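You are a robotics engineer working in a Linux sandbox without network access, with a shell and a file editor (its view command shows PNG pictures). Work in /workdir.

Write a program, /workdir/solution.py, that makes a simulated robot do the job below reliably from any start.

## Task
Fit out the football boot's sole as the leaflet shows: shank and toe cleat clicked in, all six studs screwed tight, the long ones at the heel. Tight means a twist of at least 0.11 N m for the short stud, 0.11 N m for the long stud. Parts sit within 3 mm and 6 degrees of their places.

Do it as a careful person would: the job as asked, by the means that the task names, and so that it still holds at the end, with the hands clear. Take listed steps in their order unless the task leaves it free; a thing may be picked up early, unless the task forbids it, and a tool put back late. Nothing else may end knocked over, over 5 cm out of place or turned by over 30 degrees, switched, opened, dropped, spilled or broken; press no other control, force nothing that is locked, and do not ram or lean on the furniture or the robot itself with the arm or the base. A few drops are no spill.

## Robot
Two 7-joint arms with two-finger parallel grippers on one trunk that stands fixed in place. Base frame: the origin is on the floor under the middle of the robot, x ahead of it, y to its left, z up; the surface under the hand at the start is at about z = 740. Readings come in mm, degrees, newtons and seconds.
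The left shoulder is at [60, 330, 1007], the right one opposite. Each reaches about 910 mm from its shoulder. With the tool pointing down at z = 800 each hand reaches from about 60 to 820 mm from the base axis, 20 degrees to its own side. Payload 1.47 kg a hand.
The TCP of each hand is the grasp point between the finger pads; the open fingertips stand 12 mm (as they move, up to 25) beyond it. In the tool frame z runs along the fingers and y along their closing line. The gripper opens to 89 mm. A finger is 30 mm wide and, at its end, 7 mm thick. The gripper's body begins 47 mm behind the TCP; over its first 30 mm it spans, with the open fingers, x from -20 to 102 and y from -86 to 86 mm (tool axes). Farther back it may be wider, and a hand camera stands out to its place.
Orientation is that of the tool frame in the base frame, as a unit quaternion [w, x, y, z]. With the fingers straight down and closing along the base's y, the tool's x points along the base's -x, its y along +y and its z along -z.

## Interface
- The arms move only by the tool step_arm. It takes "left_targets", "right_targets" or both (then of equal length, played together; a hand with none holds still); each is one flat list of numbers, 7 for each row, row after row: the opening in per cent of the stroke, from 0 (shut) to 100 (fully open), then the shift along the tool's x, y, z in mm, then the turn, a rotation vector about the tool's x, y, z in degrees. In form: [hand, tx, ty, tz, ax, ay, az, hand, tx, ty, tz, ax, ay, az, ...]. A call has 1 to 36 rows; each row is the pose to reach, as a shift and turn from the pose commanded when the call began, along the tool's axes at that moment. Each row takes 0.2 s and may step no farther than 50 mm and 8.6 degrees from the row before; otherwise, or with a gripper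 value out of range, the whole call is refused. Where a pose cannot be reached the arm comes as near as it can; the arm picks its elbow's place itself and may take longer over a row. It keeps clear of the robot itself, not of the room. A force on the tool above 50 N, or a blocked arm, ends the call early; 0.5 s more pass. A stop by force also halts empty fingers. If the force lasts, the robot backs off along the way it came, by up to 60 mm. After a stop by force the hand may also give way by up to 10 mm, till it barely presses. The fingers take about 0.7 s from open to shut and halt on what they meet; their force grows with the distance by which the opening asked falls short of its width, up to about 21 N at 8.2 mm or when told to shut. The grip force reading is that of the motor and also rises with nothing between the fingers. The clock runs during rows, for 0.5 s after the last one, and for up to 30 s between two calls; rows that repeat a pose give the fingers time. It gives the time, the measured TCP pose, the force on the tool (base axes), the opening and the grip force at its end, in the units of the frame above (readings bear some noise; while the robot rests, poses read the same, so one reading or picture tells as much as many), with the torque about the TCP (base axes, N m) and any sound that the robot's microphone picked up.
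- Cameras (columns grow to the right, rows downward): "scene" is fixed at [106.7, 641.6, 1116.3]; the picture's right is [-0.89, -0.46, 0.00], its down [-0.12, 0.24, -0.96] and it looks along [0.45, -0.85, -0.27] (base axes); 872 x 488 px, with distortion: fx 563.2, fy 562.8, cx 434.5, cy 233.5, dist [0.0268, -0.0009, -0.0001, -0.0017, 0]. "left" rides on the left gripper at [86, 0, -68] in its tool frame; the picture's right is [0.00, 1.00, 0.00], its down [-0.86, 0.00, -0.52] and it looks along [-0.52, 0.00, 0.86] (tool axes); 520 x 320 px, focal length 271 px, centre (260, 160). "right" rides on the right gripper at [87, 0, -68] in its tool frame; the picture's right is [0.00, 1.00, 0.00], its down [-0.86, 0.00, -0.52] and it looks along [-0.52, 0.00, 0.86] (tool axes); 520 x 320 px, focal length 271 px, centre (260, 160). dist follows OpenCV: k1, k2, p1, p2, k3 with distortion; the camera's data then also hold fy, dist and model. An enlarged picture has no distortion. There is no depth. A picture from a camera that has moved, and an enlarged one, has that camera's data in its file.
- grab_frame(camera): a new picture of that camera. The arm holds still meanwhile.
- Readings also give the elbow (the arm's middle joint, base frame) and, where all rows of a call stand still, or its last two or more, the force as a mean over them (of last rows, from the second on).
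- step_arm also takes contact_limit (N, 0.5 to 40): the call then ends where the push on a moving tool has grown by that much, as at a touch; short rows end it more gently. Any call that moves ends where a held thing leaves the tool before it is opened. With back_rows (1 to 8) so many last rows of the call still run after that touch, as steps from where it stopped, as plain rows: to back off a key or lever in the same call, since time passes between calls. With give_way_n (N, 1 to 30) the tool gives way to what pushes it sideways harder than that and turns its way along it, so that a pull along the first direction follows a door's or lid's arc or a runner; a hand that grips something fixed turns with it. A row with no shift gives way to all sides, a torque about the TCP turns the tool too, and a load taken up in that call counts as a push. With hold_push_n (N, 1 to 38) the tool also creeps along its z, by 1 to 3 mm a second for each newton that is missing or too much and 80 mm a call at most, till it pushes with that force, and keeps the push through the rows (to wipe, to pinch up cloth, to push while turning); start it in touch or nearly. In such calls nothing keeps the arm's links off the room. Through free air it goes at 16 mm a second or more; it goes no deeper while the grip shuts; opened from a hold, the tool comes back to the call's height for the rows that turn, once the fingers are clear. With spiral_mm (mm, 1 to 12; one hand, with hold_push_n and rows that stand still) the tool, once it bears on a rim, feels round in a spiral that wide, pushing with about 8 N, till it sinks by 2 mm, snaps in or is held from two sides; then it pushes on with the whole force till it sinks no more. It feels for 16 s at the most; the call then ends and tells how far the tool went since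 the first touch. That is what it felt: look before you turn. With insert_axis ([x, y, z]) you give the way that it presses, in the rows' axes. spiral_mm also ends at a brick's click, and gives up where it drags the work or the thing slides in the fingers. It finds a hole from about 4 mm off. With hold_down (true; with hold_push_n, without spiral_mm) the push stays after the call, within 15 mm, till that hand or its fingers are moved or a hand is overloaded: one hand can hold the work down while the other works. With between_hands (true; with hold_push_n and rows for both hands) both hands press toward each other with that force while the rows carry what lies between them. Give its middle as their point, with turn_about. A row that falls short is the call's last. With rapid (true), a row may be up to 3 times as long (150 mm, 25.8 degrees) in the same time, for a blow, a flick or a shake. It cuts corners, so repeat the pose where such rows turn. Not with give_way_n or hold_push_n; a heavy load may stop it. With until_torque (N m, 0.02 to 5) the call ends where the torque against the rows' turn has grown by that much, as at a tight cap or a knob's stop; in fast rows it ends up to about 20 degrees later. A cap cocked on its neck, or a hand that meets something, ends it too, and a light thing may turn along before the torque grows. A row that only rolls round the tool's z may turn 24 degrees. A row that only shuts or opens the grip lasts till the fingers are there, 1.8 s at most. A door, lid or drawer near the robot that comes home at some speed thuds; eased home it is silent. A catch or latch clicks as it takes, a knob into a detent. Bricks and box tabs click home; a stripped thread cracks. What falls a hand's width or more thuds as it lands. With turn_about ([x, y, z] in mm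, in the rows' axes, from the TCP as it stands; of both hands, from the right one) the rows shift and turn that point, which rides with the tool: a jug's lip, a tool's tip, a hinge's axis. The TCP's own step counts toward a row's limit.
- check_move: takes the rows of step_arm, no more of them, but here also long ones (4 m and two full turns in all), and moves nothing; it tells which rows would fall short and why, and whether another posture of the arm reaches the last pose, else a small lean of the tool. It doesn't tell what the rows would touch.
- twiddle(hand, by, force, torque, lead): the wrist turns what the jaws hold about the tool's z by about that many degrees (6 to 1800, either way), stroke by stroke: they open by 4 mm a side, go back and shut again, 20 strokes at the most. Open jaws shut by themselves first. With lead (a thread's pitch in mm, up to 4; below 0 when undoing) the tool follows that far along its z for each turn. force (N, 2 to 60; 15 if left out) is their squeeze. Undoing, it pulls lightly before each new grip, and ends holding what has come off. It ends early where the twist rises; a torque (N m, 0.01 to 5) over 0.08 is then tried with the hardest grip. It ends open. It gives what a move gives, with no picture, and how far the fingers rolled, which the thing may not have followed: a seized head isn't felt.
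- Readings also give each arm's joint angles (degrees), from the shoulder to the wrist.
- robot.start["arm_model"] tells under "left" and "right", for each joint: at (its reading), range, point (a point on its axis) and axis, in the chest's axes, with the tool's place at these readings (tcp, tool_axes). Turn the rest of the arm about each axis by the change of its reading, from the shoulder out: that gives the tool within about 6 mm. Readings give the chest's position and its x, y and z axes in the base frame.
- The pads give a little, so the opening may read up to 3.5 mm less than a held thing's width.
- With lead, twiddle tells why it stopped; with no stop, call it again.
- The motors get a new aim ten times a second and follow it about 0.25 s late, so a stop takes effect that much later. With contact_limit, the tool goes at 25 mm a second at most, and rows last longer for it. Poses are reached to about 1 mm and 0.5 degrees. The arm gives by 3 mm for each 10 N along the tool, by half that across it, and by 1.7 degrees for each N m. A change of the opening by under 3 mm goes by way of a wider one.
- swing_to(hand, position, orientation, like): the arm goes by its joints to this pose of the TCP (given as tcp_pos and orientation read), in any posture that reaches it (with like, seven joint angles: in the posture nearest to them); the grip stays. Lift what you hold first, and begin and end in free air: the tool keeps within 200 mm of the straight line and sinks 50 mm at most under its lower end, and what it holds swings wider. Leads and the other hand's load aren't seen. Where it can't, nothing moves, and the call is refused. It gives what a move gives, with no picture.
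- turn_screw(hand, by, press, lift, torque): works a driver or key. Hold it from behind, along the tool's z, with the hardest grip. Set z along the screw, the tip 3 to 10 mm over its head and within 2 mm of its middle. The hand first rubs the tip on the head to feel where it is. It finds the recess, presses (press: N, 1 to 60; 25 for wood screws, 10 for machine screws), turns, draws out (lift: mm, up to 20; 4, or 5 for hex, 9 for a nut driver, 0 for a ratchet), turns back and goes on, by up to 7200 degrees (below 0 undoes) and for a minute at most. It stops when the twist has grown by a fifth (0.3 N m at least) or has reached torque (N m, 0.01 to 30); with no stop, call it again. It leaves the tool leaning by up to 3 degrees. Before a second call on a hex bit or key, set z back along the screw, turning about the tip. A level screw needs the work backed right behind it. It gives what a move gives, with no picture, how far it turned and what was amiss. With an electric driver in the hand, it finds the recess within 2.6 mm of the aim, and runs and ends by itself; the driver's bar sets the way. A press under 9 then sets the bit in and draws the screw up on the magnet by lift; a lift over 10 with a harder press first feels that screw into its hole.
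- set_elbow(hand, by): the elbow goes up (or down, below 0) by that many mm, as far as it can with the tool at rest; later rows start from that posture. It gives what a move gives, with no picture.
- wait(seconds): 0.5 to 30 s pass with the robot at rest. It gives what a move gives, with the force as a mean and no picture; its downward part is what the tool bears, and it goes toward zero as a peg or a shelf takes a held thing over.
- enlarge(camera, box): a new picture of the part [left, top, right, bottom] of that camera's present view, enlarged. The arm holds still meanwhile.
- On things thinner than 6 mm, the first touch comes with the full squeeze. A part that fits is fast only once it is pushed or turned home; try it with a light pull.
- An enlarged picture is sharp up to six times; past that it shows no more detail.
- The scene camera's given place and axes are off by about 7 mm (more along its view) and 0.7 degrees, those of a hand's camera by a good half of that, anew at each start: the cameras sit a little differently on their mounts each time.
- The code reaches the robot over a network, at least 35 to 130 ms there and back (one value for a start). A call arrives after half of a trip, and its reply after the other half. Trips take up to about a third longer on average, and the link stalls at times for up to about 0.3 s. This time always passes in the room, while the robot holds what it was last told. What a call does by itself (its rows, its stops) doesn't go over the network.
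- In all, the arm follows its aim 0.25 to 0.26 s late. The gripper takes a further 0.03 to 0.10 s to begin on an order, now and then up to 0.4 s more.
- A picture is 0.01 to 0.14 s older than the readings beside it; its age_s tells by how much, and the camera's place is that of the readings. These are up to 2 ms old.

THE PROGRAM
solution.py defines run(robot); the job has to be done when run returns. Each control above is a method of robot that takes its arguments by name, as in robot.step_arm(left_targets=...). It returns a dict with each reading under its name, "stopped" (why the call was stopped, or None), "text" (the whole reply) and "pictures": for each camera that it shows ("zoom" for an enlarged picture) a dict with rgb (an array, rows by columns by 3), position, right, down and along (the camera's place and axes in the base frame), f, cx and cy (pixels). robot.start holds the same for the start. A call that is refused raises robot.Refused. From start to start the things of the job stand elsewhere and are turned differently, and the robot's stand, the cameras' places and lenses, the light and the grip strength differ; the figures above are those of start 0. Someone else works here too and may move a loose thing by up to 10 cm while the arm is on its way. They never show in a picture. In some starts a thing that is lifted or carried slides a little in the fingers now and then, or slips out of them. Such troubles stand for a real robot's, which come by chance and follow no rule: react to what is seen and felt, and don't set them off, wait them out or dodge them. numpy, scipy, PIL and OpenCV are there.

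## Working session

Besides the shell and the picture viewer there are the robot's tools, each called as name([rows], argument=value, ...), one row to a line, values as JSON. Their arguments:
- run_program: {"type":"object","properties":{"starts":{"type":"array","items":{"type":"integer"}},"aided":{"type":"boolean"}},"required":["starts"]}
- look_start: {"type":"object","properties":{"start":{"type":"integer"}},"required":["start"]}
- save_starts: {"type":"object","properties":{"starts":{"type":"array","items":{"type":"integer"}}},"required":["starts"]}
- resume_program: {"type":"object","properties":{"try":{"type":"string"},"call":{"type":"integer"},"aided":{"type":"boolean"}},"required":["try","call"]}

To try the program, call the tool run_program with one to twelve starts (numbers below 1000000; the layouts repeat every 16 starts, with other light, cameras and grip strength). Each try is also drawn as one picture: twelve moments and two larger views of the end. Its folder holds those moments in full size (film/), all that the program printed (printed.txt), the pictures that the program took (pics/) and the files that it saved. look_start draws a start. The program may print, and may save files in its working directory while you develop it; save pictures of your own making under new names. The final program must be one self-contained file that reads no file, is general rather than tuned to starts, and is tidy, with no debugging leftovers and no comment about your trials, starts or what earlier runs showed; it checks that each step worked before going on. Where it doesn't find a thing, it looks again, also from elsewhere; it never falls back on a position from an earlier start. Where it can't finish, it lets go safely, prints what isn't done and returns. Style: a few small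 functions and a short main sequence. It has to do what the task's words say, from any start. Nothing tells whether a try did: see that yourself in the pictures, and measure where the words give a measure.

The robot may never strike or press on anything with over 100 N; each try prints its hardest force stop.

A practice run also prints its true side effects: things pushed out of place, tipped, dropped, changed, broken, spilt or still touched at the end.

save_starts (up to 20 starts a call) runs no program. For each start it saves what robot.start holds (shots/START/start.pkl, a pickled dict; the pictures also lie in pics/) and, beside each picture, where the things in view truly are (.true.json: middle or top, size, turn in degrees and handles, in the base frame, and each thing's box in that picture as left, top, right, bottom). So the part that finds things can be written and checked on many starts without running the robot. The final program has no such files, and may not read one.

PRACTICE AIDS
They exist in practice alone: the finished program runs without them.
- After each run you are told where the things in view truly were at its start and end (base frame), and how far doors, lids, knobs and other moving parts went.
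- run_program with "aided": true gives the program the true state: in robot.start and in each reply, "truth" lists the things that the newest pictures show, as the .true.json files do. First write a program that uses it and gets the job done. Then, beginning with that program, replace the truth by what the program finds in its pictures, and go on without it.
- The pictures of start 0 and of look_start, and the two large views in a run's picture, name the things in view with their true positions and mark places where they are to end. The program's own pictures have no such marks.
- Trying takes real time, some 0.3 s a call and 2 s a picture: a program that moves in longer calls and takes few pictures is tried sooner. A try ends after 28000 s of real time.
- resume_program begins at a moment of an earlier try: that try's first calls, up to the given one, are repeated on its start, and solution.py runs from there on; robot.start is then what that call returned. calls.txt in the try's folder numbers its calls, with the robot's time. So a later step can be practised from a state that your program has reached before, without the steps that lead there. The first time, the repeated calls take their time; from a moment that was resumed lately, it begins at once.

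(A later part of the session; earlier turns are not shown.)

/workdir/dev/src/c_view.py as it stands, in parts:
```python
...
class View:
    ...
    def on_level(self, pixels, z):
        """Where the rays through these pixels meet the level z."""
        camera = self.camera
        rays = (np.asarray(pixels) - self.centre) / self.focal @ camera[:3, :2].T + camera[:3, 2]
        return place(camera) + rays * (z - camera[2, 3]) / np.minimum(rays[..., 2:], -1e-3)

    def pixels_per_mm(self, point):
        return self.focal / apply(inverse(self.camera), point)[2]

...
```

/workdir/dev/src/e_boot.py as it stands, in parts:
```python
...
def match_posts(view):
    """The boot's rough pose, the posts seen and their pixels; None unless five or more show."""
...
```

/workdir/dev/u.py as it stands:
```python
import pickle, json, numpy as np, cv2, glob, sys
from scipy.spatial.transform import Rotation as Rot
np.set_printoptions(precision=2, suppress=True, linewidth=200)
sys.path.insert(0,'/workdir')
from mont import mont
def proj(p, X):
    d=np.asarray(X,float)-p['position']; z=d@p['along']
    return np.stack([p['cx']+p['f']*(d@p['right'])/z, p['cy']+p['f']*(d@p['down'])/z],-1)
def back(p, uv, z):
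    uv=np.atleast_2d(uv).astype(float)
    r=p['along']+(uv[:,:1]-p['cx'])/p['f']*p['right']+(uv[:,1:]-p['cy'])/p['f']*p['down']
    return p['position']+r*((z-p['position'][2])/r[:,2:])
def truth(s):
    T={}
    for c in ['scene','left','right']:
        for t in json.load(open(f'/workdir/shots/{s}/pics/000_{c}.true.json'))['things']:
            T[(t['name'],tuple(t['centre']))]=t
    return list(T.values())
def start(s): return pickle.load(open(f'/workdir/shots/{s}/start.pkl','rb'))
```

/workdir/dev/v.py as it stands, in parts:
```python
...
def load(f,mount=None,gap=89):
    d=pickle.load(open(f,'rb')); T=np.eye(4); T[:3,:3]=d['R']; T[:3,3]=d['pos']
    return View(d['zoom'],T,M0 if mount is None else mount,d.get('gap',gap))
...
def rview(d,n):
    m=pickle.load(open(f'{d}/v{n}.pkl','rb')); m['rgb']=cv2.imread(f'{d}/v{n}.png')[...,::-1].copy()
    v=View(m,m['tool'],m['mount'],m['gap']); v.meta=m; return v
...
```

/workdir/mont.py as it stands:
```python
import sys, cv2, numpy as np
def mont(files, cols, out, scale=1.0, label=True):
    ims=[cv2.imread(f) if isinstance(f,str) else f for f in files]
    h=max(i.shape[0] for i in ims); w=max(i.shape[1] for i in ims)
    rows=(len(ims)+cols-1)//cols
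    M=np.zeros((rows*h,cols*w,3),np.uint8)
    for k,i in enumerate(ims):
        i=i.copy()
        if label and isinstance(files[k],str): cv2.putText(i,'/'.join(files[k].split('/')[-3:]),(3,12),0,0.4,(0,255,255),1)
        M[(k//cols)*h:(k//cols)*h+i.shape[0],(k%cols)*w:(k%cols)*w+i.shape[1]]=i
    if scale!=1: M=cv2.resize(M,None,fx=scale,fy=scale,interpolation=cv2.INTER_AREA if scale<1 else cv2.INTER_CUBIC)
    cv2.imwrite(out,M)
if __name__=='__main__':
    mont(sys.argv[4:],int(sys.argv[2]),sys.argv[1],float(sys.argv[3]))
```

```bash
cd /workdir; cat dev/src/g_*.py dev/src/h_*.py; cat dev/dev_suffix.py; cat dev/build.sh dev/lg.sh dev/sm.py
```

```text
# ---------------------------------------------------------------- choosing how to move a part

PITCHES = (0, -10, 10, -20, 20, -30, 30, -39, 39)
LEANING = 41


@dataclass
class Move:
    """An arm takes a part at the tool pose grasp, and puts it at the pose target."""
    arm: Arm
    part: Part
    grasp: np.ndarray
    width: float
    opening: float
    target: np.ndarray
    cost: float

    @property
    def held(self):
        return inverse(self.grasp) @ self.part.pose


def crowding(obstacles, tool, width, opening):
    """What it costs to have the gripper this near to things as it shuts or opens; inf if it would touch them."""
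    fingers_at = apply(tool, np.vstack([finger_skin(round(width)), finger_skin(round(opening))]))
    housing_at = apply(tool, HOUSING_SKIN)
    room = np.inf
    for planes in obstacles:
        if outside(planes, place(tool) - Z * 100) < 300:
            room = min(room, outside(planes, fingers_at).min(), outside(planes, housing_at).min() - 6)
            if room < 1.2:
                return np.inf
    return max(4 - room, 0)


def square_frames(part):
    """Poses at the part's middle whose y axes are the lines along which fingers shut squarely on it."""
    if part.tilt < 20:
        return [part.pose @ turn(Z * yaw) for yaw in range(0, 360, part.kind.period)]
    return [shift(place(part.pose)) @ turn(Z * (heading(part.pose[:3, 0]) + yaw)) for yaw in (90, 270)]


def any_frames(part):
    """The same, and others that turn the part in the fingers or lean sideways."""
    turns = range(0, 360, 15 if part.kind.screws else 90)
    return [square_frames(part)[0] @ turn(Z * yaw) @ turn(X * roll) for yaw in turns for roll in (0, -8, 8, -16, 16)]


def grasps(bench, arms, part, frames):
    """Cost, arm, tool pose and width of the ways to shut the fingers on the part, cheapest first."""
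    options = []
    for frame, pitch, arm in itertools.product(frames, PITCHES, arms):
        across = apply(inverse(frame), part.corners)[:, 1]
        width = np.ptp(across)
        middle = frame @ turn(Y * (180 + pitch)) @ shift([0, across.min() + width / 2, -fingertip(width)])
        cost = arm.strain(middle) + abs(frame[2, 1]) * 10 + 0.5 * (not near(arm.tool, middle, 120, 15))
        cost += 3 * sum(near(middle, failed, 25, 14) for failed in bench.failed_grasps)
        if cost < np.inf:
            options += [(cost + abs(aside) / 8 + abs(depth - 3.5) / 6 + 1.5 * (depth < 3), arm, middle @ shift([aside, 0, depth]), width)
                        for aside in (0, -4, 4, -8, 8, -11, 11) for depth in (2, 3, 4.5, 6, 7.5)]
    return sorted(options, key=first)


def best_move(bench, arms, part, frames, targets, surcharge=lambda target: 0):
    """The cheapest way to take the part and put it at one of the targets, or None."""
    obstacles, best, tries = bench.obstacles(but=part), None, 0
    for cost, arm, grasp, width in grasps(bench, arms, part, frames):
        if best and (cost > best.cost or tries > 40):
            break
        extra, opening = min((crowding(obstacles, grasp, width, width + margin) + 8 / margin, width + margin) for margin in (14, 7))
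        if extra == np.inf:
            continue
        tries += bool(best)
        tools = [target @ inverse(part.pose) @ grasp for target in targets]
        for strain, index in sorted((arm.strain(tool), index) for index, tool in enumerate(tools)):
            total = cost + extra + strain
            if total >= (best.cost if best else np.inf):
                break
            total += crowding(obstacles, tools[index], width, width + 5)
            if total < (best.cost if best else np.inf):
                total += surcharge(index)
            if total < (best.cost if best else np.inf):
                best = Move(arm, part, grasp, width, opening, targets[index], total)
    return best


def direct_move(bench, arms, part, goal):
    """A move straight to the part's place on the sole, or None."""
    if part.tilt < 60:
        turns = range(0, 360, 30 if part.kind.screws else 180)
        return best_move(bench, arms, part, square_frames(part), [goal @ turn(Z * yaw) for yaw in turns])


def relay_move(bench, arms, part, goal):
    """A move to an open spot from where the part is easier to take, more upright if that can be done; or None."""
    kind, spots = part.kind, bench.open_spots(arms, place(part.pose))
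    side = 1 if part.pose[2, 1] > 0 else -1
    raised = LEANING if part.tilt < 130 else 115
    choices = [(square_frames(part), side * raised)] if part.tilt > 60 else []
    for frames, tilt in choices + [(any_frames(part), side * part.tilt)]:
        targets = [kind.resting(spot, yaw, tilt) for spot in spots for yaw in range(0, 360, 30)]

        @lru_cache
        def cost_from_there(index):
            if abs(tilt) > 60 or not kind.screws and tilt == side * LEANING:
                return 0
            onward = direct_move(bench, arms, Part(kind, targets[index]), goal)
            return onward.cost if onward else 30

        move = best_move(bench, arms, part, frames, targets, cost_from_there)
        if move:
            return move



# ---------------------------------------------------------------- handling the parts

HOVER = 60


def plan(bench, arms, kind, goal):
    """The cheapest move that brings a part of this kind to the goal, or else nearer to that."""
    for planner in (direct_move, relay_move):
        moves = list(filter(None, (planner(bench, arms, part, goal) for part in bench.loose_ones(kind))))
        if moves:
            return min(moves, key=lambda move: move.cost)
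    bench.loose = [part for part in bench.loose if part.kind is not kind]
    raise Failed(f"the fingers cannot get at the {kind.name}")


def look_for(bench, arm, kind, pose):
    """Notes how the part that should be about at this pose lies now."""
    part = identify(bench, arm, [kind], place(pose), 15)
    if not part:
        raise Failed(f"the {kind.name} is not where it was expected")
    bench.note(part)
    return part


def approach(bench, arms, kind, goal):
    """Brings a hand over a part, and returns a move that rests on a fresh look from there."""
    move = plan(bench, arms, kind, goal)
    for _ in range(4):
        move.arm.travel(backed(move.grasp, HOVER), move.opening)
        bench.loose.remove(move.part)
        part = look_for(bench, move.arm, kind, move.part.pose)
        move = plan(bench, arms, kind, goal)
        if move.part is part and near(move.arm.tool, backed(move.grasp, HOVER), 20, 15):
            return move
    raise Failed(f"the looks at the {kind.name} disagree")


def pick_up(bench, move):
    """Takes the part and lifts it, and returns its pose in the tool's frame."""
    arm = move.arm
    arm.travel(backed(move.grasp, HOVER), move.opening)
    arm.settle(backed(move.grasp, 24))
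    bench.loose.remove(move.part)
    if not arm.feel(move.grasp, 4, 3):
        arm.aimed = move.grasp
        arm.grip(0)
        if abs(arm.gap - move.width) < 3.5:
            move.grasp = move.grasp @ shift(place(inverse(move.grasp) @ arm.tool) * [1, 0, 1])
            return arm.rise(HOVER, 15)
        arm.grip(move.opening)
    bench.failed_grasps.append(move.grasp)
    raise Failed(f"the fingers missed the {move.part.kind.name}")


def pose_in_hand(arm, kind, held):
    """How the part sits in the fingers now: it may have slid or tipped between the pads."""
    if not arm.holds_something():
        raise Failed(f"the {kind.name} slipped out")
    pose, (x, y, z) = arm.tool @ held, arm.tool[:3, :3].T
    view = arm.close_up_round(place(pose), kind.radius + 12)
    poses = [nudged(pose, np.r_[z * depth, y * pitch]) for depth in (-3, 0, 3, 6, 9) for pitch in range(-24, 25, 8)]
    freedoms = np.array([np.r_[x, 0, 0, 0], np.r_[z, 0, 0, 0], np.r_[0, 0, 0, 4 * y]])
    score, seen = best_fit(kind.solid, poses, view, np.arange(-12, 13)[:, None] * x, freedoms)
    across = norm(view.pixels(place(seen)) - view.pixels(place(pose))) / view.pixels_per_mm(place(pose))
    slid = across > 2.2 or norm(rotvec(seen @ inverse(pose))) > (8 if kind.screws else 4)
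    return inverse(arm.tool) @ seen if score > FAIR_MATCH and slid else held


def lower(move, target):
    """Carries the part to the target and lowers it until it bears; tells by how much it stays too high."""
    arm, kind = move.arm, move.part.kind
    arm.travel(shift(Z * 22) @ target @ inverse(move.held), 0)
    tool = target @ inverse(pose_in_hand(arm, kind, move.held))
    arm.settle(shift(Z * 12) @ tool)
    arm.feel(shift(Z * -6) @ tool, 6 if target is move.target else 3, 1)
    return arm.tool[2, 3] - tool[2, 3]


def let_go(arm):
    arm.grip(arm.gap + 5)
    arm.rise(HOVER, 15)


def on_the_sole(arm, kind, pose):
    """The part that a close look shows at this pose, or None."""
    view = arm.close_up_round(place(pose), kind.radius + 10)
    poses = [pose @ turn(Z * yaw) for yaw in (range(0, 60, 8) if kind.screws else (-4, 0, 4))]
    score, seen = best_fit(kind.solid, poses, view, grid(6), ON_THE_LEVEL)
    if score > GOOD_MATCH and norm(place(seen) - place(pose)) < 1.6:
        return Part(kind, shift(place(pose) - place(seen)) @ seen, score)


def deliver(bench, move, goal):
    """Carries out a move with the part in the hand, and returns the part if it is then at the goal."""
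    arm, kind = move.arm, move.part.kind
    height = lower(move, move.target)
    if norm(place(move.target) - place(goal)) > 1:
        let_go(arm)
        look_for(bench, arm, kind, move.target)
        return None
    if kind.screws or height > 2.5 or kind.clicks and not arm.heard("snap"):
        arm.follow([arm.aimed] * 3, hold_push_n=10, spiral_mm=4, insert_axis=(-arm.tool[2, :3]).tolist())
    let_go(arm)
    part = on_the_sole(arm, kind, goal)
    if not part:
        raise Failed(f"the {kind.name} did not go in")
    return part


def fit(bench, arms, kind, goal):
    """Brings a part of this kind to the goal on the sole, looking and trying anew after a mishap."""
    last_seen = place(goal) if kind in bench.missing() else None
    for _ in range(12):
        if last_seen is not None:
            hunt(bench, arms, kind, last_seen)
        try:
            last_seen, move = None, approach(bench, arms, kind, goal)
            pick_up(bench, move)
            part = deliver(bench, move, goal)
            if part:
                return part
        except Failed as trouble:
            print(f"Trying again: {trouble}.")
            arm = min(arms, key=lambda arm: arm.parked)
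            last_seen = place(arm.tool)
            arm.park()
            if arm.holds_something():
                with suppress(Failed):
                    lower(move, move.part.pose)
                last_seen = place(arm.tool)
                let_go(arm)
    raise Failed(f"the {kind.name} could not be fitted")


def tighten(arms, stud, home):
    """Screws a stud that has taken its thread down until it twice withstands the torque."""
    def grasp_on(pose):
        return pose @ turn(Y * 180) @ shift(Z * (0.7 - fingertip(17)))

    grasps_round = [(arm, grasp_on(stud.pose @ turn(Z * yaw))) for arm in arms for yaw in range(0, 360, 60)]
    arm, tool = min(grasps_round, key=lambda grasp: grasp[0].strain(grasp[1]) + 3 * grasp[0].parked)
    arm.travel(backed(tool, HOVER), 26)
    stops = 0
    for by in [1080] + [450] * 6:
        arm.settle(tool)
        stopped = arm.read(arm.call("twiddle", hand=arm.side, by=by, lead=PITCH, torque=TIGHT))
        stops, arm.opening = stops + 1 if stopped and "rose to the torque" in stopped else 0, arm.gap
        if stops == 2:
            break
        tool = grasp_on(shift(place(home) + Z * 1.5) @ turn(Z * lean_and_yaw(arm.tool)[1]))
    arm.rise(HOVER, 15)
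    part = on_the_sole(arm, stud.kind, home)
    if stops < 2 or not part:
        raise Failed(f"the {stud.kind.name} did not come tight")
    return part


def do_step(bench, arms, kind, spot, yaw):
    home = bench.boot @ shift(spot + Z * kind.grip_height) @ turn(Z * yaw)
    part = fit(bench, arms, kind, shift(Z * (STUD_SET - STUD_HOME) * kind.screws) @ home)
    bench.fitted.append(tighten(arms, part, home) if kind.screws else part)


def run(robot):
    arms = left, right = Arm(robot, "left"), Arm(robot, "right")
    left.other, right.other = right, left
    to_do = list(STEPS)
    try:
        bench = Bench(calibrate(arms, find_boot(arms)))
        survey(bench, arms)
        while to_do:
            do_step(bench, arms, *to_do[0])
            to_do.pop(0)
    except Failed as trouble:
        print(f"Stopped, as {trouble}. Not done: {', '.join(kind.name for kind, *_ in to_do)}.")
    for arm in arms:
        with suppress(Failed):
            arm.park()


# ======== dev only
import pickle, time, json, traceback, os
np.set_printoptions(precision=1, suppress=True, linewidth=200)
LOG = open('log.txt', 'w'); ST = dict(n=0, truth=[], clock=0, pic=None, t0=time.time(), views={})
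def L(*a): print(f"[{ST['n']} {ST['clock']:.0f}s]", *a, file=LOG, flush=True)
def pp(p): return f"{place(p)} y{heading(p[:3,0]):.0f} t{tilt_of(p[:3,2]):.0f}"
def tr(kind, point):
    T = [t for t in ST['truth'] if kind.name in t['name']]
    if not T: return ''
    t = min(T, key=lambda t: norm(np.array(t['centre']) - point))
    return f"| true {t['centre']} y{t['yaw']:.0f} t{t['tilt']:.0f}"
_call = Arm.call
def call(self, control, **k):
    ST['n'] += 1
    try: r = _call(self, control, **k)
    except Failed as e: L('REFUSED', str(e)[:300]); raise
    ST['clock'] = r.get('clock', ST['clock'])
    if r.get('pictures'): ST['truth'] = r.get('truth', [])
    extra = [l[:230] for l in r['text'].split('\n') if control not in ('enlarge', 'grab_frame', 'set_elbow') and not l.startswith(('left_', 'right_', 'clock', 'chest', 'left joints', 'right joints', 'stops so'))]
    if extra: L('   ', self.side, control, {a: b for a, b in k.items() if 'targets' not in a and a != 'insert_axis'}, r[self.side + '_tcp_pos'], 'F', r[self.side + '_force'], 'gap', r[self.side + '_finger_gap'], extra)
    return r
Arm.call = call
_cu = Arm.close_up
def keep(v, arm):
    v.n = ST['n']; ST['pic'] = v
    cv2.imwrite(f'v{v.n}.png', v.rgb[..., ::-1])
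    pickle.dump(dict(f=v.focal, cx=v.centre[0], cy=v.centre[1], tool=v.tool, mount=v.mount, gap=arm.gap, side=arm.side, truth=ST['truth'], tint=arm.table_tint), open(f'v{v.n}.pkl', 'wb'))
    return v
Arm.close_up = lambda self, points: keep(_cu(self, points), self)
_pic = Arm.picture
Arm.picture = lambda self: keep(_pic(self), self)
_bf = best_fit
def best_fit(*a):
    r = _bf(*a); ST.setdefault('fits', []).append(r); return r
def wrap(name, after):
    f = globals()[name]
    def g(*a, **k):
        ST['fits'] = []; t = time.process_time()
        try: r = f(*a, **k)
        except Failed as e: L(name, 'FAILED:', e); raise
        try: after(r, time.process_time() - t, *a, **k)
        except Exception: traceback.print_exc(file=LOG)
        return r
    globals()[name] = g
def rec(tag, **k): pickle.dump(k, open(f"{tag}{ST['n']}.pkl", 'wb'))
def a_cal(r, t, arms, rough): L('boot', pp(r), [(place(inverse(CAMERA_MOUNT) @ a.mount), rotvec(inverse(CAMERA_MOUNT) @ a.mount)) for a in arms]); rec('boot', boot=r)
def a_id(r, t, bench, arm, kinds, point, span):
    L('  identify', [k.name for k in kinds] if not r else '', point, f'-> {r.kind.name} {r.score:.2f} {pp(r.pose)} {tr(r.kind, place(r.pose))}' if r else f"-> none best {max([f[0] for f in ST['fits']] or [0]):.2f} {tr(kinds[0], point)}", f'{t:.0f}s')
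    rec('id', kinds=[k.name for k in kinds], point=point, span=span, found=r and (r.kind.name, r.pose, r.score))
def a_plan(m, t, bench, arms, kind, goal):
    tl = m.target @ inverse(m.held); h = place(m.held)
    L(f'  plan {kind.name} at {pp(m.part.pose)} {m.arm.side} cost {m.cost:.1f} tilt {tilt_of(-m.grasp[:3,2]):.0f}->{tilt_of(-tl[:3,2]):.0f} roll {m.arm.wrist_roll(m.grasp):.0f}->{m.arm.wrist_roll(tl):.0f} side {-h[0]:.0f} depth {fingertip(m.width)-h[2]:.1f} w {m.width:.1f}/{m.opening:.0f} to {pp(m.target)} {t:.0f}s')
def a_hand(r, t, arm, kind, held):
    s, seen = ST['fits'][-1]; d = inverse(arm.tool) @ seen
    L(f"  in hand {kind.name} score {s:.2f} slide {place(d) - place(held)} pitch {rotvec(d @ inverse(held))[1]:.1f} gap {arm.gap} used {r is not held} expected {pp(arm.tool @ held)} {tr(kind, place(seen))}")
    rec('hand', kind=kind.name, held=held, seen=d)
def a_sole(r, t, arm, kind, pose):
    s, seen = ST['fits'][-1]
    L(f"  on sole {kind.name} {bool(r)} score {s:.2f} off {place(seen) - place(pose)} yaw {rotvec(seen @ inverse(pose))[2]:.1f} {tr(kind, place(seen))}"); rec('sole', kind=kind.name, pose=pose, seen=seen)
def a_survey(r, t, bench, arms):
    L('survey missing', [k.name for k in bench.missing()], 'leaflet', bool(bench.leaflet)); cv2.imwrite('bare.png', bench.bare.astype(np.uint8) * 255)
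wrap('calibrate', a_cal); wrap('identify', a_id); wrap('plan', a_plan); wrap('pose_in_hand', a_hand); wrap('on_the_sole', a_sole); wrap('survey', a_survey)
wrap('lower', lambda r, t, move, target: L(f'  lowered, high by {r:.1f} xy off {(place(move.arm.tool @ move.held) - place(target))[:2]}'))
wrap('pick_up', lambda r, t, bench, move: L(f'  picked gap {move.arm.gap} of {move.width:.1f}'))
wrap('hunt', lambda r, t, *a: L('  hunt ok'))
wrap('do_step', lambda r, t, bench, arms, kind, spot, yaw: L('DONE', kind.name, f"real {time.time() - ST['t0']:.0f}"))

_travel = Arm.travel
def travel(self, goal, opening):
    try: _travel(self, goal, opening)
    finally: print(ST['n'], self.side, place(self.tool), 'tilt %.0f' % tilt_of(-self.tool[:3, 2]), np.round(self.reply[self.side + '_joint angles']), np.round(self.reply[self.side + '_elbow']), file=JL, flush=True)
JL = open('joints.txt', 'w'); Arm.travel = travel
#!/bin/bash
# build.sh [dev [extra.py]]
cd /workdir/dev
python3 - "$@" <<'P'
import glob,sys
s='\n\n\n'.join(open(f).read().strip('\n') for f in sorted(glob.glob('src/*.py')))+'\n'
if len(sys.argv)>1: s+=open('dev_suffix.py').read()
for f in sys.argv[2:]: s+=open(f).read()
open('../solution.py','w').write(s); compile(s,'solution','exec'); print(len(s.split('\n')),'lines')
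P
#!/bin/bash
# lg.sh run start from to
awk -v a=$3 -v b=$4 '{n=substr($1,2)+0; if(n>=a&&n<=b) print}' /workdir/runs/$1_start$2/log.txt | sed -e "s/the force on the tool changed by as much as was asked.*got/CONTACT/; s/stopped in row//; s/the commanded pose is now the measured one//; s/'hand': '[a-z]*', //; s/, 'lead': 0.8, 'torque': 0.15//; s/step_arm//; s/\.0,/,/g; s/\.0\]/]/g; s/  */ /g; s/the twist at the wrist rose to the torque asked for/TORQUE/; s/it sank and bears again, or is held from two sides/SANK/; s/the [a-z]* tool went since the first touch://; s/'hold_push_n': 10, 'spiral_mm': 4/spiral/" | cut -c1-${5:-230}
import sys,re,glob,numpy as np
# compact summary of runs: python3 sm.py 013 [starts]
for d in sorted(glob.glob(f'/workdir/runs/{sys.argv[1]}_start*'),key=lambda d:int(d.split('start')[-1])):
    s=d.split('start')[-1]
    if sys.argv[2:] and s not in sys.argv[2:]: continue
    L=open(d+'/log.txt').read().split('\n'); out=[]; done=0
    for l in L:
        n=l[1:].split(' ')[0]
        if 'DONE' in l: done+=1
        elif 'FAILED' in l and 'do_step' not in l: out.append(f"{n} {l.split('] ',1)[1][:130]}")
        elif 'in hand' in l and ('used True' in l or float(re.search(r'score (\S+)',l)[1])<0.38): out.append(f"{n} "+re.sub(r'\s+',' ',l.split('in hand')[1]).replace('.0,',',')[:170])
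        elif 'on sole' in l and ('False' in l): out.append(f"{n} {l.split('] ',1)[1][:130].strip()}")
        elif 'reach' in l or 'REFUSED' in l: out.append(f"{n} {l[-150:]}")
        elif 'survey missing' in l and '[] leaflet True' not in l: out.append(l[:120])
        elif 'spiral' in l:
            m=re.search(r'first touch: (\[.*?\])',l); w=np.array(eval(m[1])) if m else np.zeros(3)
            if np.abs(w).max()>2.2 or 'sank' not in l: out.append(f"{n} spiral {w} {l[l.find('hand):')+6:][:70]}")
        elif "stopped" in l and 'step_arm' in l and 'changed by as much' not in l: out.append(f"{n} {l[l.find('stopped'):][:150]}")
        elif 'heard' in l and 'snap' not in l: out.append(f"{n} {l[l.find('heard'):][:40]}")
    print(f'== {s}: done {done}/11, {L[-2:][0][:14]}'); 
    for o in out[:14]: print('   ',o)
    if len(out)>14: print('    ...',len(out))
```

```bash
cd /workdir; echo ---7; cat runs/013_start7/log.txt | cut -c1-250; cat runs/013_start7/joints.txt; echo ---3; dev/lg.sh 013 3 118 140 260; awk '$1>=110' runs/013_start3/joints.txt; echo ---4; dev/lg.sh 013 4 480 520 260
```

```text
---7
1 right [ 300.5 -421.6 1050.5] tilt 0 [ 31. -56. -31. 138. -26.  93. -69.] [-112. -467. 1206.]
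3 left [ 515.1  -49.9 1071.6] tilt 0 [ 56.  27. -24.  66.  10.  89. -62.] [ 175.  198. 1246.]
5 left [ 299.4  419.7 1048.2] tilt 0 [ 37. -59. -34. 138. -29.  96. -65.] [-106.  494. 1194.]
7 right [ 515.9   49.6 1071.8] tilt 0 [ 15.  30.  39.  65. -18.  91. -46.] [ 227. -250. 1243.]
9 right [ 298.7 -421.  1050.2] tilt 0 [ -19.  -44.   -1.  140.   -1.   85. -100.] [ -98. -275. 1255.]
11 left [ 594.9  -33.8 1073.9] tilt 8 [ 16.  34.  33.  58. -19.  85. -47.] [ 248.  249. 1225.]
13 left [ 300.2  419.  1048.9] tilt 0 [ -19.  -44.   -1.  140.   -0.   84. -100.] [ -99.  274. 1252.]
15 right [ 596.    35.3 1073.5] tilt 8 [ 16.  34.  33.  58. -20.  84. -47.] [ 250. -248. 1226.]
17 right [ 300.3 -420.3 1049.1] tilt 0 [ -19.  -45.   -1.  140.   -0.   84. -100.] [ -97. -274. 1254.]
19 left [ 409.6  -50.4 1072.9] tilt 0 [  4.  11.  49.  90.  -9.  83. -49.] [ 148.  284. 1287.]
21 left [ 299.3  420.6 1048.9] tilt 0 [ -20.  -45.   -1.  140.   -0.   84. -100.] [-100.  274. 1253.]
23 right [ 411.2   47.7 1072.3] tilt 0 [  3.  11.  50.  91.  -8.  82. -50.] [ 147. -284. 1289.]
25 right [ 298.9 -419.5 1049. ] tilt 0 [ -20.  -45.   -1.  140.   -0.   85. -100.] [-100. -275. 1256.]
27 left [ 533.1  152.8 1068.5] tilt 0 [ -6.   6.  29.  94.  -3.  81. -53.] [ 139.  315. 1292.]
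29 left [ 300.6  420.9 1050.1] tilt 1 [ -19.  -44.   -1.  140.   -1.   85. -100.] [ -96.  274. 1256.]
31 right [ 467.3  202.6 1071.5] tilt 16 [ 24.  34.  46.  67. -28.  73. -43.] [ 226. -217. 1231.]
33 right [ 300.6 -420.5 1049.8] tilt 0 [ -20.  -45.   -0.  140.   -0.   84. -100.] [ -99. -273. 1250.]
35 left [ 468.5 -204.3 1074.2] tilt 16 [ 25.  34.  44.  66. -27.  73. -43.] [ 220.  213. 1227.]
37 left [ 299.7  421.9 1047.8] tilt 1 [ -20.  -44.   -1.  140.    0.   84. -101.] [ -97.  267. 1255.]
39 right [ 532.5 -151.  1075.2] tilt 0 [ -6.   6.  29.  93.  -3.  82. -53.] [ 137. -314. 1290.]
41 right [ 299.1 -420.7 1049.5] tilt 0 [ -19.  -45.   -1.  140.   -1.   84. -100.] [ -98. -278. 1252.]
---3
[118 220s] on sole toe cleat True score 0.62 off [-0.7 0.4 0. ] yaw 0.3 | true [491, -77, 880] y-90 t0
[118 220s] DONE toe cleat real 442
[118 220s] plan forefoot rail at [565.5 268.3 745. ] y68 t0 left cost 3.2 tilt 0->0 roll 75->-53 side -0 depth 2.0 w 20.8/35 to [517.5 -21. 878. ] y-90 t0 1s
[121 225s] identify [565.5 268.3 745. ] -> forefoot rail 0.86 [566.3 270.3 745. ] y68 t0 | true [566, 270, 744] y68 t0 1s
[121 225s] plan forefoot rail at [566.3 270.3 745. ] y68 t0 left cost 2.7 tilt 0->0 roll 75->-53 side -0 depth 2.0 w 20.8/35 to [517.5 -21. 878. ] y-90 t0 1s
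[129 238s] picked gap 21.2 of 20.8
[131 245s] lower FAILED: the left arm fell short
[134 249s] REFUSED swing_to was refused: it found no way there; nothing moved
[134 249s] do_step FAILED: swing_to was refused: it found no way there; nothing moved
120 left [568.  267.3 828.8] tilt 0 [-26.  22.  35. 117. -18.  46.  87.] [ 209.  368. 1260.]
122 left [568.7 269.4 829.1] tilt 0 [-26.  22.  35. 117. -18.  46.  87.] [ 208.  368. 1262.]
131 left [517.2 -12.8 956.7] tilt 0 [-11.  35.  63.  91. -32.  75. -33.] [ 254.  317. 1234.]
133 left [ 296.3  420.2 1051. ] tilt 0 [-123.   72.  142.  136.  -38.  108.  -50.] [ -59.  569. 1138.]
---4
[484 1606s] right twiddle {'by': 450} [475.2, -14.1, 910.2] F [0, 0.7, -0.7] gap 25.9 ['fingers rolled: 450.0', 'strokes: 4']
[489 1644s] right twiddle {'by': 450} [474.3, -13.9, 910.8] F [-0.5, 0.5, -0.4] gap 25.9 ['fingers rolled: 401.0', 'strokes: 5', 'stopped: TORQUE']
[494 1675s] right twiddle {'by': 450} [474.8, -12.8, 920] F [-0.1, -0.4, 0.4] gap 12.4 ['fingers rolled: 101.0', 'strokes: 3', 'stopped: the grip shut on nothing']
[499 1699s] right twiddle {'by': 450} [473.5, -13.5, 923.3] F [-0.2, -0.4, -0.5] gap 0.2 ['fingers rolled: 111.0', 'strokes: 2', 'stopped: the grip shut on nothing']
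[500 1700s] do_step FAILED: the right arm fell short
```

```bash
cd /workdir; ls runs/013_start7/ | head -50; cd runs/013_start7; python3 /workdir/mont.py /tmp/m.png 2 1 v4.png v8.png v12.png v16.png 2>&1 | tail -1
```

```text
calls.txt
film
film.png
joints.txt
log.txt
pics
printed.txt
solution.py
v12.pkl
v12.png
v16.pkl
v16.png
v20.pkl
v20.png
v24.pkl
v24.png
v28.pkl
v28.png
v32.pkl
v32.png
v36.pkl
v36.png
v4.pkl
v4.png
v40.pkl
v40.png
v8.pkl
v8.png
```

```bash
cd /workdir; grep -h twiddle runs/013_start*/log.txt | sed -e "s/'hand': '[a-z]*', //; s/, 'lead': 0.8, 'torque': 0.15//; s/the twist at the wrist rose to the torque asked for/TORQUE/" | awk '{$1="";$2="";$3="";print}' | cut -c1-150 | awk 'NR<=40'; grep -h twiddle runs/013_start*/log.txt | grep -o "stopped: [a-z ]*" | sort | uniq -c
```

```text
   twiddle {'by': 1080} [568.5, -144.4, 911.7] F [1.1, -0.7, -0.2] gap 26.1 ['fingers rolled: 1080.0', 'strokes: 8']
   twiddle {'by': 450} [568.1, -144.6, 910.4] F [-0.1, -0.1, 0.1] gap 26.1 ['fingers rolled: 450.0', 'strokes: 4']
   twiddle {'by': 450} [568.9, -144.9, 910.4] F [0.4, 0.9, 1.0] gap 26.1 ['fingers rolled: 366.0', 'strokes: 4', 'stopped: TORQUE']
   twiddle {'by': 450} [569.0, -145.1, 910.5] F [0.3, -1.0, -0.8] gap 26.1 ['fingers rolled: 2.0', 'strokes: 2', 'stopped: TORQUE']
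   twiddle {'by': 1080} [617.7, -144.5, 911.2] F [-0.3, -1.0, 1.0] gap 26.1 ['fingers rolled: 1080.0', 'strokes: 7']
   twiddle {'by': 450} [617.8, -145.0, 910.4] F [-0.1, -0.5, -0.3] gap 26.1 ['fingers rolled: 450.0', 'strokes: 4']
   twiddle {'by': 450} [618.0, -144.9, 910.4] F [-0.7, 0.0, -0.6] gap 26.1 ['fingers rolled: 376.0', 'strokes: 5', 'stopped: TORQUE']
   twiddle {'by': 450} [618.1, -144.9, 911.2] F [-0.2, -0.4, -0.1] gap 26.1 ['fingers rolled: 2.0', 'strokes: 2', 'stopped: TORQUE']
   twiddle {'by': 1080} [568.4, -96.7, 912.4] F [-0.5, 0.1, 0.0] gap 26.3 ['fingers rolled: 1080.0', 'strokes: 8']
   twiddle {'by': 450} [568.6, -97.0, 910.4] F [0.1, 0.6, 0.1] gap 26.3 ['fingers rolled: 450.0', 'strokes: 4']
   twiddle {'by': 450} [568.3, -96.6, 910.2] F [0.2, -0.2, 0.2] gap 26.3 ['fingers rolled: 366.0', 'strokes: 4', 'stopped: TORQUE']
   twiddle {'by': 450} [568.1, -96.7, 910.3] F [0.3, -0.2, -0.7] gap 26.3 ['fingers rolled: 2.0', 'strokes: 2', 'stopped: TORQUE']
   twiddle {'by': 1080} [617.8, -96.2, 913.0] F [-0.8, -0.3, 0.1] gap 26.1 ['fingers rolled: 1070.0', 'strokes: 7']
   twiddle {'by': 450} [617.5, -96.8, 910.3] F [-0.3, 0.1, -0.1] gap 26.1 ['fingers rolled: 450.0', 'strokes: 4']
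   twiddle {'by': 450} [618.1, -96.8, 910.6] F [-0.6, -0.2, 0.2] gap 26.1 ['fingers rolled: 376.0', 'strokes: 5', 'stopped: TORQUE']
   twiddle {'by': 450} [616.5, -96.4, 911.0] F [0.3, -0.4, 0.6] gap 26.1 ['fingers rolled: 2.0', 'strokes: 2', 'stopped: TORQUE']
   twiddle {'by': 1080} [574.5, -14.0, 912.2] F [0.2, -0.1, -0.2] gap 25.9 ['fingers rolled: 1060.0', 'strokes: 7']
   twiddle {'by': 450} [574.2, -13.8, 910.2] F [0.2, -0.1, -0.7] gap 25.9 ['fingers rolled: 450.0', 'strokes: 4']
   twiddle {'by': 450} [574.0, -13.6, 910.2] F [0.7, -0.3, 0.8] gap 25.9 ['fingers rolled: 376.0', 'strokes: 5', 'stopped: TORQUE']
   twiddle {'by': 450} [574.6, -13.9, 911.1] F [1.2, -0.1, -0.1] gap 25.9 ['fingers rolled: 2.0', 'strokes: 2', 'stopped: TORQUE']
   twiddle {'by': 1080} [615.6, -13.9, 912.2] F [-0.2, -0.1, 0.7] gap 25.9 ['fingers rolled: 1080.0', 'strokes: 7']
   twiddle {'by': 450} [615.3, -13.7, 911.1] F [-0.5, -0.1, 0.8] gap 25.9 ['fingers rolled: 450.0', 'strokes: 4']
   twiddle {'by': 450} [615.8, -13.8, 911.3] F [-0.2, 0.1, 1.0] gap 25.9 ['fingers rolled: 361.0', 'strokes: 5', 'stopped: TORQUE']
   twiddle {'by': 450} [615.0, -14.0, 920.5] F [-1.2, 1.5, 0.7] gap 12.0 ['fingers rolled: 151.0', 'strokes: 3', 'stopped: the grip shut on nothing']
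   twiddle {'by': 450} [615.4, -14.0, 911.4] F [0.2, 0.5, -0.1] gap 29.9 ['fingers rolled: 31.0', 'strokes: 2', 'stopped: TORQUE']
   twiddle {'by': 450} [615.6, -13.5, 911.4] F [1.2, 0.6, 0.0] gap 26.0 ['fingers rolled: 2.0', 'strokes: 2', 'stopped: TORQUE']
   twiddle {'by': 1080} [418.4, 5.0, 911.2] F [-0.2, -0.2, 0.7] gap 26.0 ['fingers rolled: 1040.0', 'strokes: 7']
   twiddle {'by': 450} [418.4, 4.8, 911.1] F [0.5, 0.0, -0.3] gap 26.0 ['fingers rolled: 450.0', 'strokes: 4']
   twiddle {'by': 450} [418.7, 4.9, 910.3] F [-0.2, 0.2, 0.1] gap 26.0 ['fingers rolled: 401.0', 'strokes: 5', 'stopped: TORQUE']
   twiddle {'by': 450} [418.9, 5.4, 919.1] F [0.6, 0.4, 0.2] gap 0.0 ['stopped: the force on the tool passed its limit at 50 N (the readings are from 
   twiddle {'by': 1080} [419.2, 5.4, 911.5] F [-0.4, 0.7, 0.0] gap 26.5 ['fingers rolled: 1080.0', 'strokes: 7']
   twiddle {'by': 450} [418.9, 4.8, 909.7] F [-0.1, 1.0, -0.2] gap 26.5 ['fingers rolled: 450.0', 'strokes: 4']
   twiddle {'by': 450} [418.5, 5.3, 909.7] F [-0.8, 0.2, -0.5] gap 26.5 ['fingers rolled: 361.0', 'strokes: 5', 'stopped: TORQUE']
   twiddle {'by': 450} [418.6, 4.6, 910.8] F [0.5, -0.5, -1.4] gap 26.5 ['fingers rolled: 2.0', 'strokes: 2', 'stopped: TORQUE']
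   twiddle {'by': 1080} [467.4, 5.1, 911.1] F [-0.5, 0.3, -0.6] gap 26.3 ['fingers rolled: 1040.0', 'strokes: 7']
   twiddle {'by': 450} [467.4, 5.1, 909.0] F [0.2, 0.1, -0.5] gap 26.3 ['fingers rolled: 450.0', 'strokes: 4']
   twiddle {'by': 450} [467.7, 5.3, 910.8] F [-0.2, 0.4, 0.6] gap 26.3 ['fingers rolled: 401.0', 'strokes: 5', 'stopped: TORQUE']
   twiddle {'by': 450} [467.6, 5.1, 911.1] F [0.6, -0.5, -0.4] gap 26.3 ['fingers rolled: 2.0', 'strokes: 2', 'stopped: TORQUE']
   twiddle {'by': 1080} [418.5, 53.0, 911.4] F [0.2, -0.4, 0.1] gap 26.0 ['fingers rolled: 1060.0', 'strokes: 7']
   twiddle {'by': 450} [418.4, 53.0, 909.6] F [0.4, -0.3, 0.6] gap 26.0 ['fingers rolled: 450.0', 'strokes: 4']
      1 stopped: the force on the tool passed its limit at 
      3 stopped: the grip shut on nothing
     81 stopped: the twist at the wrist rose to the torque asked for
```

View /tmp/m.png

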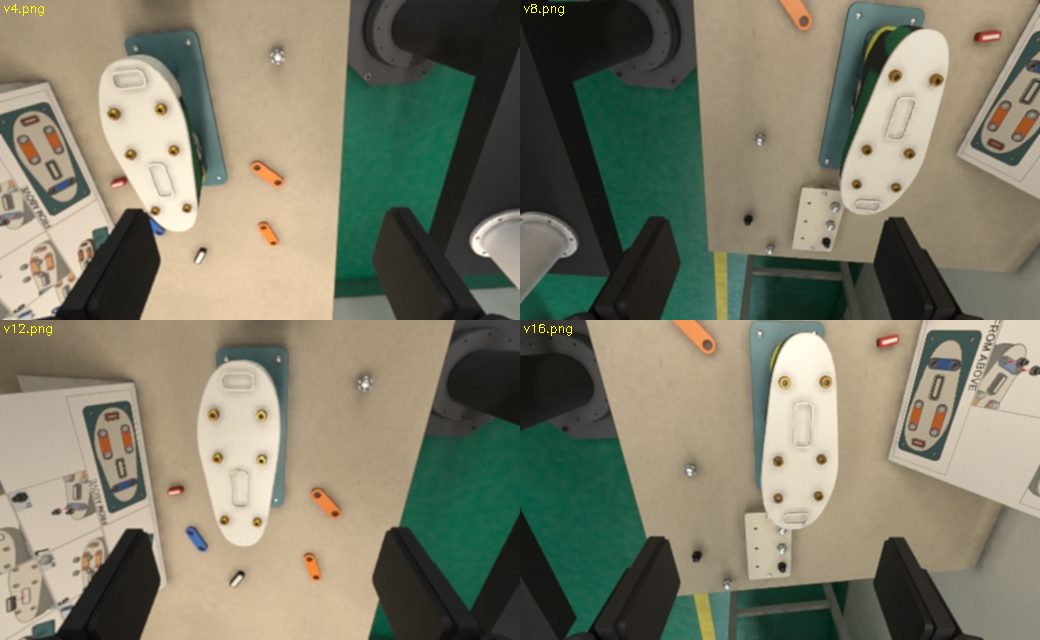

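```bash
cd /workdir/dev; cat v.py; cat > t26.py <<'E'
from v import *
d='/workdir/runs/013_start7'
for n in (4,8,12,16):
    v=rview(d,n)
    v=v[0] if isinstance(v,tuple) else v
    light=v.light.mean(2)
    red, blue = np.moveaxis(v.tint - np.median(v.tint[light >= np.percentile(light, 85)], axis=0), -1, 0)
    brass = cv2.morphologyEx(((blue < -0.3) & (red > -0.05) & (red < 0.5)).astype(np.uint8), cv2.MORPH_CLOSE, np.ones((3, 3)))
    for contour in cv2.findContours(brass, cv2.RETR_EXTERNAL, cv2.CHAIN_APPROX_NONE)[0]:
        m=cv2.moments(cv2.convexHull(contour))
        if m['m00']>10:
            mid=np.array([m['m10'],m['m01']])/m['m00']; p=v.on_level(mid,876)
            print(n,mid.round(),p.round(),round(m['m00']),round(m['m00']/v.pixels_per_mm(p)**2))
    print(match_posts(v) is not None)
E
export OMP_NUM_THREADS=1; python3 t26.py
```

```text
from u import *
import glob as _g, time
for _f in sorted(_g.glob('/workdir/dev/src/*.py')): exec(compile(open(_f).read(),_f,'exec'))
M0=CAMERA_MOUNT
def load(f,mount=None,gap=89):
    d=pickle.load(open(f,'rb')); T=np.eye(4); T[:3,:3]=d['R']; T[:3,3]=d['pos']
    return View(d['zoom'],T,M0 if mount is None else mount,d.get('gap',gap))
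def draw(view,solid,pose,im=None,col=(0,255,0),k=1):
    if im is None: im=cv2.resize(view.rgb[...,::-1],None,fx=k,fy=k,interpolation=cv2.INTER_CUBIC)
    P,T,L=visible_edges(solid,pose,view)
    a=(view.pixels(apply(pose,P-T*L[:,None]/4))+.5)*k-.5; b=(view.pixels(apply(pose,P+T*L[:,None]/4))+.5)*k-.5
    for p,q in zip(a,b): cv2.line(im,tuple((p*16).astype(int)),tuple((q*16).astype(int)),col,1,cv2.LINE_AA,4)
    return im
def dataset(s):
    d=f'/workdir/runs/009_start{s}'; M,B=pickle.load(open(d+'/cal.pkl','rb')); T=pickle.load(open(d+'/truth.pkl','rb'))
    return d,M,B@shift(-Z*136),T['things']
import os,re as _re
def rview(d,n):
    m=pickle.load(open(f'{d}/v{n}.pkl','rb')); m['rgb']=cv2.imread(f'{d}/v{n}.png')[...,::-1].copy()
    v=View(m,m['tool'],m['mount'],m['gap']); v.meta=m; return v
def recs(d,tag):
    for f in sorted(glob.glob(f'{d}/{tag}[0-9]*.pkl'),key=lambda f:int(_re.findall(r'(\d+)\.pkl',f)[0])):
        yield int(_re.findall(r'(\d+)\.pkl',f)[0]),pickle.load(open(f,'rb'))
KN={k.name:k for k in KINDS}
def rboot(d): return next(recs(d,'boot'))[1]['boot']
4 [268. 233.] [523. 140. 876.] 231 428
4 [155. 211.] [665.  85. 876.] 36 58
4 [186. 208.] [623.  85. 876.] 32 53
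4 [267. 174.] [516.  42. 876.] 342 471
4 [130. 154.] [667.   1. 876.] 56 71
4 [173. 150.] [617.   1. 876.] 55 68
4 [ 29. 150.] [777. -16. 876.] 134 167
4 [ 53. 140.] [744. -25. 876.] 105 125
4 [114. 114.] [667. -48. 876.] 78 82
4 [161. 109.] [617. -48. 876.] 77 80
False
8 [201. 284.] [ 450. -256.  876.] 582 1430
8 [375. 187.] [664. -48. 876.] 42 61
8 [336. 184.] [616. -47. 876.] 40 58
8 [389. 153.] [664.   0. 876.] 55 69
8 [346. 150.] [616.  -0. 876.] 53 65
8 [505. 126.] [775.  44. 876.] 168 186
8 [479. 116.] [742.  52. 876.] 132 141
8 [416.  80.] [663.  82. 876.] 96 89
8 [375.  76.] [622.  82. 876.] 92 84
8 [357.  40.] [597. 110. 876.] 230 186
8 [276.  13.] [523. 125. 876.] 82 60
False
12 [312. 246.] [549. 149. 876.] 258 447
12 [257. 202.] [622.  83. 876.] 42 65
12 [224. 200.] [663.  83. 876.] 36 56
12 [326. 183.] [541.  50. 876.] 381 502
12 [261. 139.] [616.  -1. 876.] 49 58
12 [217. 138.] [665.  -0. 876.] 56 68
12 [105. 124.] [795. -12. 876.] 103 133
12 [127. 119.] [767. -19. 876.] 74 92
12 [261.  95.] [616. -49. 876.] 64 65
12 [213.  94.] [665. -49. 876.] 70 73
False
16 [184. 295.] [ 510. -237.  876.] 519 1088
16 [258. 178.] [617. -46. 876.] 31 42
16 [298. 176.] [666. -46. 876.] 36 52
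16 [258. 141.] [617.   1. 876.] 47 56
16 [301. 139.] [666.   1. 876.] 44 54
16 [418. 101.] [794.  40. 876.] 122 146
16 [395.  95.] [766.  47. 876.] 91 105
16 [305.  61.] [664.  82. 876.] 78 73
16 [264.  62.] [624.  82. 876.] 80 73
16 [254.  39.] [614. 102. 876.] 30 25
16 [174.  11.] [545. 124. 876.] 458 335
False
```

```bash
cd /workdir; sed -n '128,136p' runs/013_start3/calls.txt | cut -c1-420; echo; dev/lg.sh 013 2 176 190 330; grep -n "^18[0-3]" runs/013_start2/calls.txt | cut -c1-400; echo; grep -n "fell short" runs/013_start5/log.txt | head -3
```

```text
128 236.6 s step_arm
129 238.3 s step_arm
130 239.7 s step_arm
131 244.6 s step_arm
132 245.6 s step_arm
133 248.6 s step_arm

[176 305s] in hand heel bridge score 0.68 slide [0. 0. 0.2] pitch -0.6 gap 20.8 used False expected [595.2 36.6 897.6] y0 t0 | true [595, 37, 897] y-180 t0
[181 313s] left {'contact_limit': 6} [595.8, 36.5, 902.1] F [-0.2, -0.5, -0.2] gap 20.8 [" 16 (left hand): CONTACT"]
[181 313s] lowered, high by 2.7 xy off [-0.1 0.1]
[182 330s] left {spiral} [597.1, 37.9, 901] F [-5.1, -4.9, 10.1] gap 21.4 [' [1.3, 1.2, -1]']
180:180 309.4 s step_arm
181:181 313.2 s step_arm
182:182 330.3 s step_arm
183:183 332.3 s step_arm
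```

```bash
cd /workdir; cat runs/013_start2/printed.txt; dev/lg.sh 013 2 182 215 200; awk '$1>=170 && $1<=190' runs/013_start2/joints.txt; echo; cat runs/013_start5/printed.txt; cat runs/013_start3/printed.txt; grep -h spiral runs/013_start*/log.txt | grep -v "sank" | sed -e "s/{.*}//; s/step_arm//" | cut -c1-200
```

```text
Trying again: the left arm fell short.
Stopped, as no heel bridge was found. Not done: heel bridge, short stud, short stud, short stud, short stud, long stud, long stud.
[182 330s] left {spiral} [597.1, 37.9, 901] F [-5.1, -4.9, 10.1] gap 21.4 [' [1.3, 1.2, -1]']
175 left [596.5  36.6 919.1] tilt 0 [ -5.  39.  47.  83. -29.  71.  45.] [ 277.  312. 1214.]
186 left [ 297.2  420.5 1048.6] tilt 0 [ -31.  -45.    6.  140.    5.   85. -107.] [ -83.  238. 1250.]
188 left [646.3  22.5 979.6] tilt 4 [ 10.  40.  30.  64. -20.  77.  10.] [ 274.  265. 1203.]
190 left [703.   18.2 979.3] tilt 12 [ 15.  44.  21.  56. -15.  70.  52.] [ 289.  251. 1182.]

Trying again: the right arm fell short.
Trying again: the left arm was stopped: stopped in row 4 (left hand): the held thing left the tool; the commanded pose is now the measured one.
Trying again: the left arm was stopped: stopped in row 4 (left hand): the held thing left the tool; the commanded pose is now the measured one.
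Trying again: the left arm was stopped: stopped in row 3 (left hand): the force on the tool passed its limit at 50 N (the readings are from after the stop); the commanded pose is now the measured one.
Stopped, as the left arm was stopped: stopped in row 2 (left hand): the held thing left the tool; the commanded pose is now the measured one. Not done: long stud.
Trying again: the left arm fell short.
Stopped, as swing_to was refused: it found no way there; nothing moved. Not done: forefoot rail, forefoot rail, heel bridge, short stud, short stud, short stud, short stud, long stud, long stud.
[367 1050s]     left   [521.7, 50.7, 909.7] F [-4.3, 2.6, 9.7] gap 16.6 ['the left tool went since the first touch: [-0.5, 0.2, -0.3]']
[416 1265s]     right   [473.6, 135.7, 909.0] F [3.8, -4.1, 7.9] gap 17.2 ['the right tool went since the first touch: [-1.0, -0.5, -1.4]']
[490 1585s]     left   [527.7, 135.8, 905.9] F [-4.9, 2.2, 10.4] gap 19.1 ['the left tool went since the first touch: [-0.3, -0.5, -1.1]']
[182 330s]     left   [597.1, 37.9, 901.0] F [-5.1, -4.9, 10.1] gap 21.4 ['the left tool went since the first touch: [1.3, 1.2, -1.0]']
[448 1482s]     right   [559.1, 140.1, 909.5] F [0.5, 3.6, 7.4] gap 16.9 ['the right tool went since the first touch: [0.4, 0.0, -0.5]']
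[152 294s]     left   [466.4, 24.6, 900.4] F [-1.1, 0.3, 13.0] gap 20.7 ['the left tool went since the first touch: [-1.4, -0.8, -0.2]']
[359 1047s]     right   [569.2, -48.3, 910.2] F [-0.6, -0.9, 7.5] gap 16.5 ['the right tool went since the first touch: [0.4, 0.2, -1.1]']
```

```bash
cd /workdir; python3 -c "
import pickle
s=pickle.load(open('shots/0/start.pkl','rb'))
m=s['arm_model']['left']
print(m if not isinstance(m,dict) else {k:(v if k!='joints' else [(j['at'],j['range']) for j in v]) for k,v in m.items()})
" | cut -c1-1200; cat runs/013_start*/joints.txt | python3 -c "
import sys,re,numpy as np
J=np.array([[float(x) for x in re.findall(r'-?\d+\.?\d*',re.findall(r'\[.*?\]',l)[1])] for l in sys.stdin])
print(len(J)); print(np.percentile(J,[0,1,10,50,90,99,100],axis=0))"; dev/lg.sh 013 5 440 500 250 | head -30
```

```text
{'at': [34.65, -10.5, 4.17, 105.46, 0.76, 84.99, -141.29], 'range': [[-175.0, 175.0], [-116.0, 118.0], [-175.0, 175.0], [-3.0, 181.0], [-175.0, 175.0], [-95.0, 178.0], [-175.0, 175.0]], 'point': [[60.0, 330.0, 0.0], [60.0, 330.0, 0.0], [16.1, 360.4, 288.1], [56.3, 327.9, 297.6], [327.3, 109.7, 345.0], [327.3, 109.7, 345.0], [386.6, 62.2, 248.1]], 'axis': [[0.0, 0.0, -1.0], [0.5685, 0.8227, 0.0], [0.1499, -0.1036, -0.9833], [0.6258, 0.7799, 0.0132], [-0.7777, 0.6226, 0.087], [0.6249, 0.7807, 0.0001], [-0.0003, 0.0002, 1.0]], 'slides': [False, False, False, False, False, False, False], 'tcp': [386.7, 62.2, 98.3], 'tool_axes': [[-1.0, -0.0006, -0.0003], [-0.0006, 1.0, -0.0002], [0.0003, -0.0002, -1.0]]}
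831
[[-148.   -83.   -64.    50.  -102.    28.  -154. ]
 [ -97.   -61.   -35.    54.3  -44.7   29.  -129. ]
 [ -30.   -45.    -8.    66.   -25.    38.  -103. ]
 [   2.     9.    25.   117.    -4.    68.   -22. ]
 [  29.    39.    58.   142.    16.    87.    56. ]
 [  55.7   54.   122.   160.    48.    98.   116.7]
 [  92.    76.   149.   166.   124.   119.   143. ]]
[442 1456s] in hand long stud score 0.50 slide [ 0.3 0. -1.1] pitch -2.8 gap 19.9 used False expected [566.6 137.2 911.3] y60 t0 | true [567, 137, 914] y56 t4
[447 1465s] right {'contact_limit': 6} [558.7, 140.2, 910] F [0.7, 0.2, 0.6] gap 19.0 [" 19 (right hand): CONTACT"]
[447 1465s] lowered, high by -0.3 xy off [ 0.6 -0.1]
[448 1482s] right {spiral} [559.1, 140.1, 909.5] F [0.5, 3.6, 7.4] gap 16.9 [' [0.4, 0, -0.5]']
[461 1505s] identify [547.5 154.9 881.3] -> long stud 0.72 [564.7 137.9 889. ] y35 t1 | true [565, 136, 891] y35 t0 4s
[461 1505s] hunt ok
[461 1505s] plan long stud at [564.7 137.9 889. ] y35 t1 left cost 1.3 tilt 1->0 roll -4->-9 side -0 depth 3.0 w 16.8/31 to [565.6 136. 889.4] y30 t0 0s
[465 1517s] identify [564.7 137.9 889. ] -> long stud 0.65 [566.4 135.3 890.7] y35 t2 | true [565, 136, 891] y35 t0 5s
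[465 1517s] plan long stud at [566.4 135.3 890.7] y35 t2 left cost 0.9 tilt 2->0 roll -4->-9 side -0 depth 3.0 w 16.8/31 to [565.6 136. 889.4] y30 t0 0s
[473 1533s] left {} [564.8, 134.9, 948.3] F [-0.2, 0.3, 0.9] gap 0.0 [' 4 (left hand): the held thing left the tool; ']
[473 1533s] pick_up FAILED: the left arm was stopped: 4 (left hand): the held thing left the tool; 
[485 1552s] identify [547.9 154.4 881.3] -> long stud 0.73 [565.3 137.2 889.5] y32 t1 | true [565, 136, 891] y32 t0 4s
[485 1552s] hunt ok
[485 1552s] plan long stud at [565.3 137.2 889.5] y32 t1 left cost 1.3 tilt 1->0 roll -7->-9 side -0 depth 3.0 w 16.8/31 to [565.6 136. 889.4] y30 t0 0s
[489 1564s] identify [565.3 137.2 889.5] -> long stud 0.66 [566.8 135.2 891.7] y31 t0 | true [565, 136, 891] y32 t0 5s
[489 1564s] plan long stud at [566.8 135.2 891.7] y31 t0 left cost 0.8 tilt 0->0 roll -8->-9 side -0 depth 3.0 w 16.8/31 to [565.6 136. 889.4] y30 t0 0s
[497 1580s] left {} [566.6, 134.9, 948.2] F [0.2, 0.3, 0.9] gap 0.0 [' 4 (left hand): the held thing left the tool; ']
[497 1580s] pick_up FAILED: the left arm was stopped: 4 (left hand): the held thing left the tool; 
```

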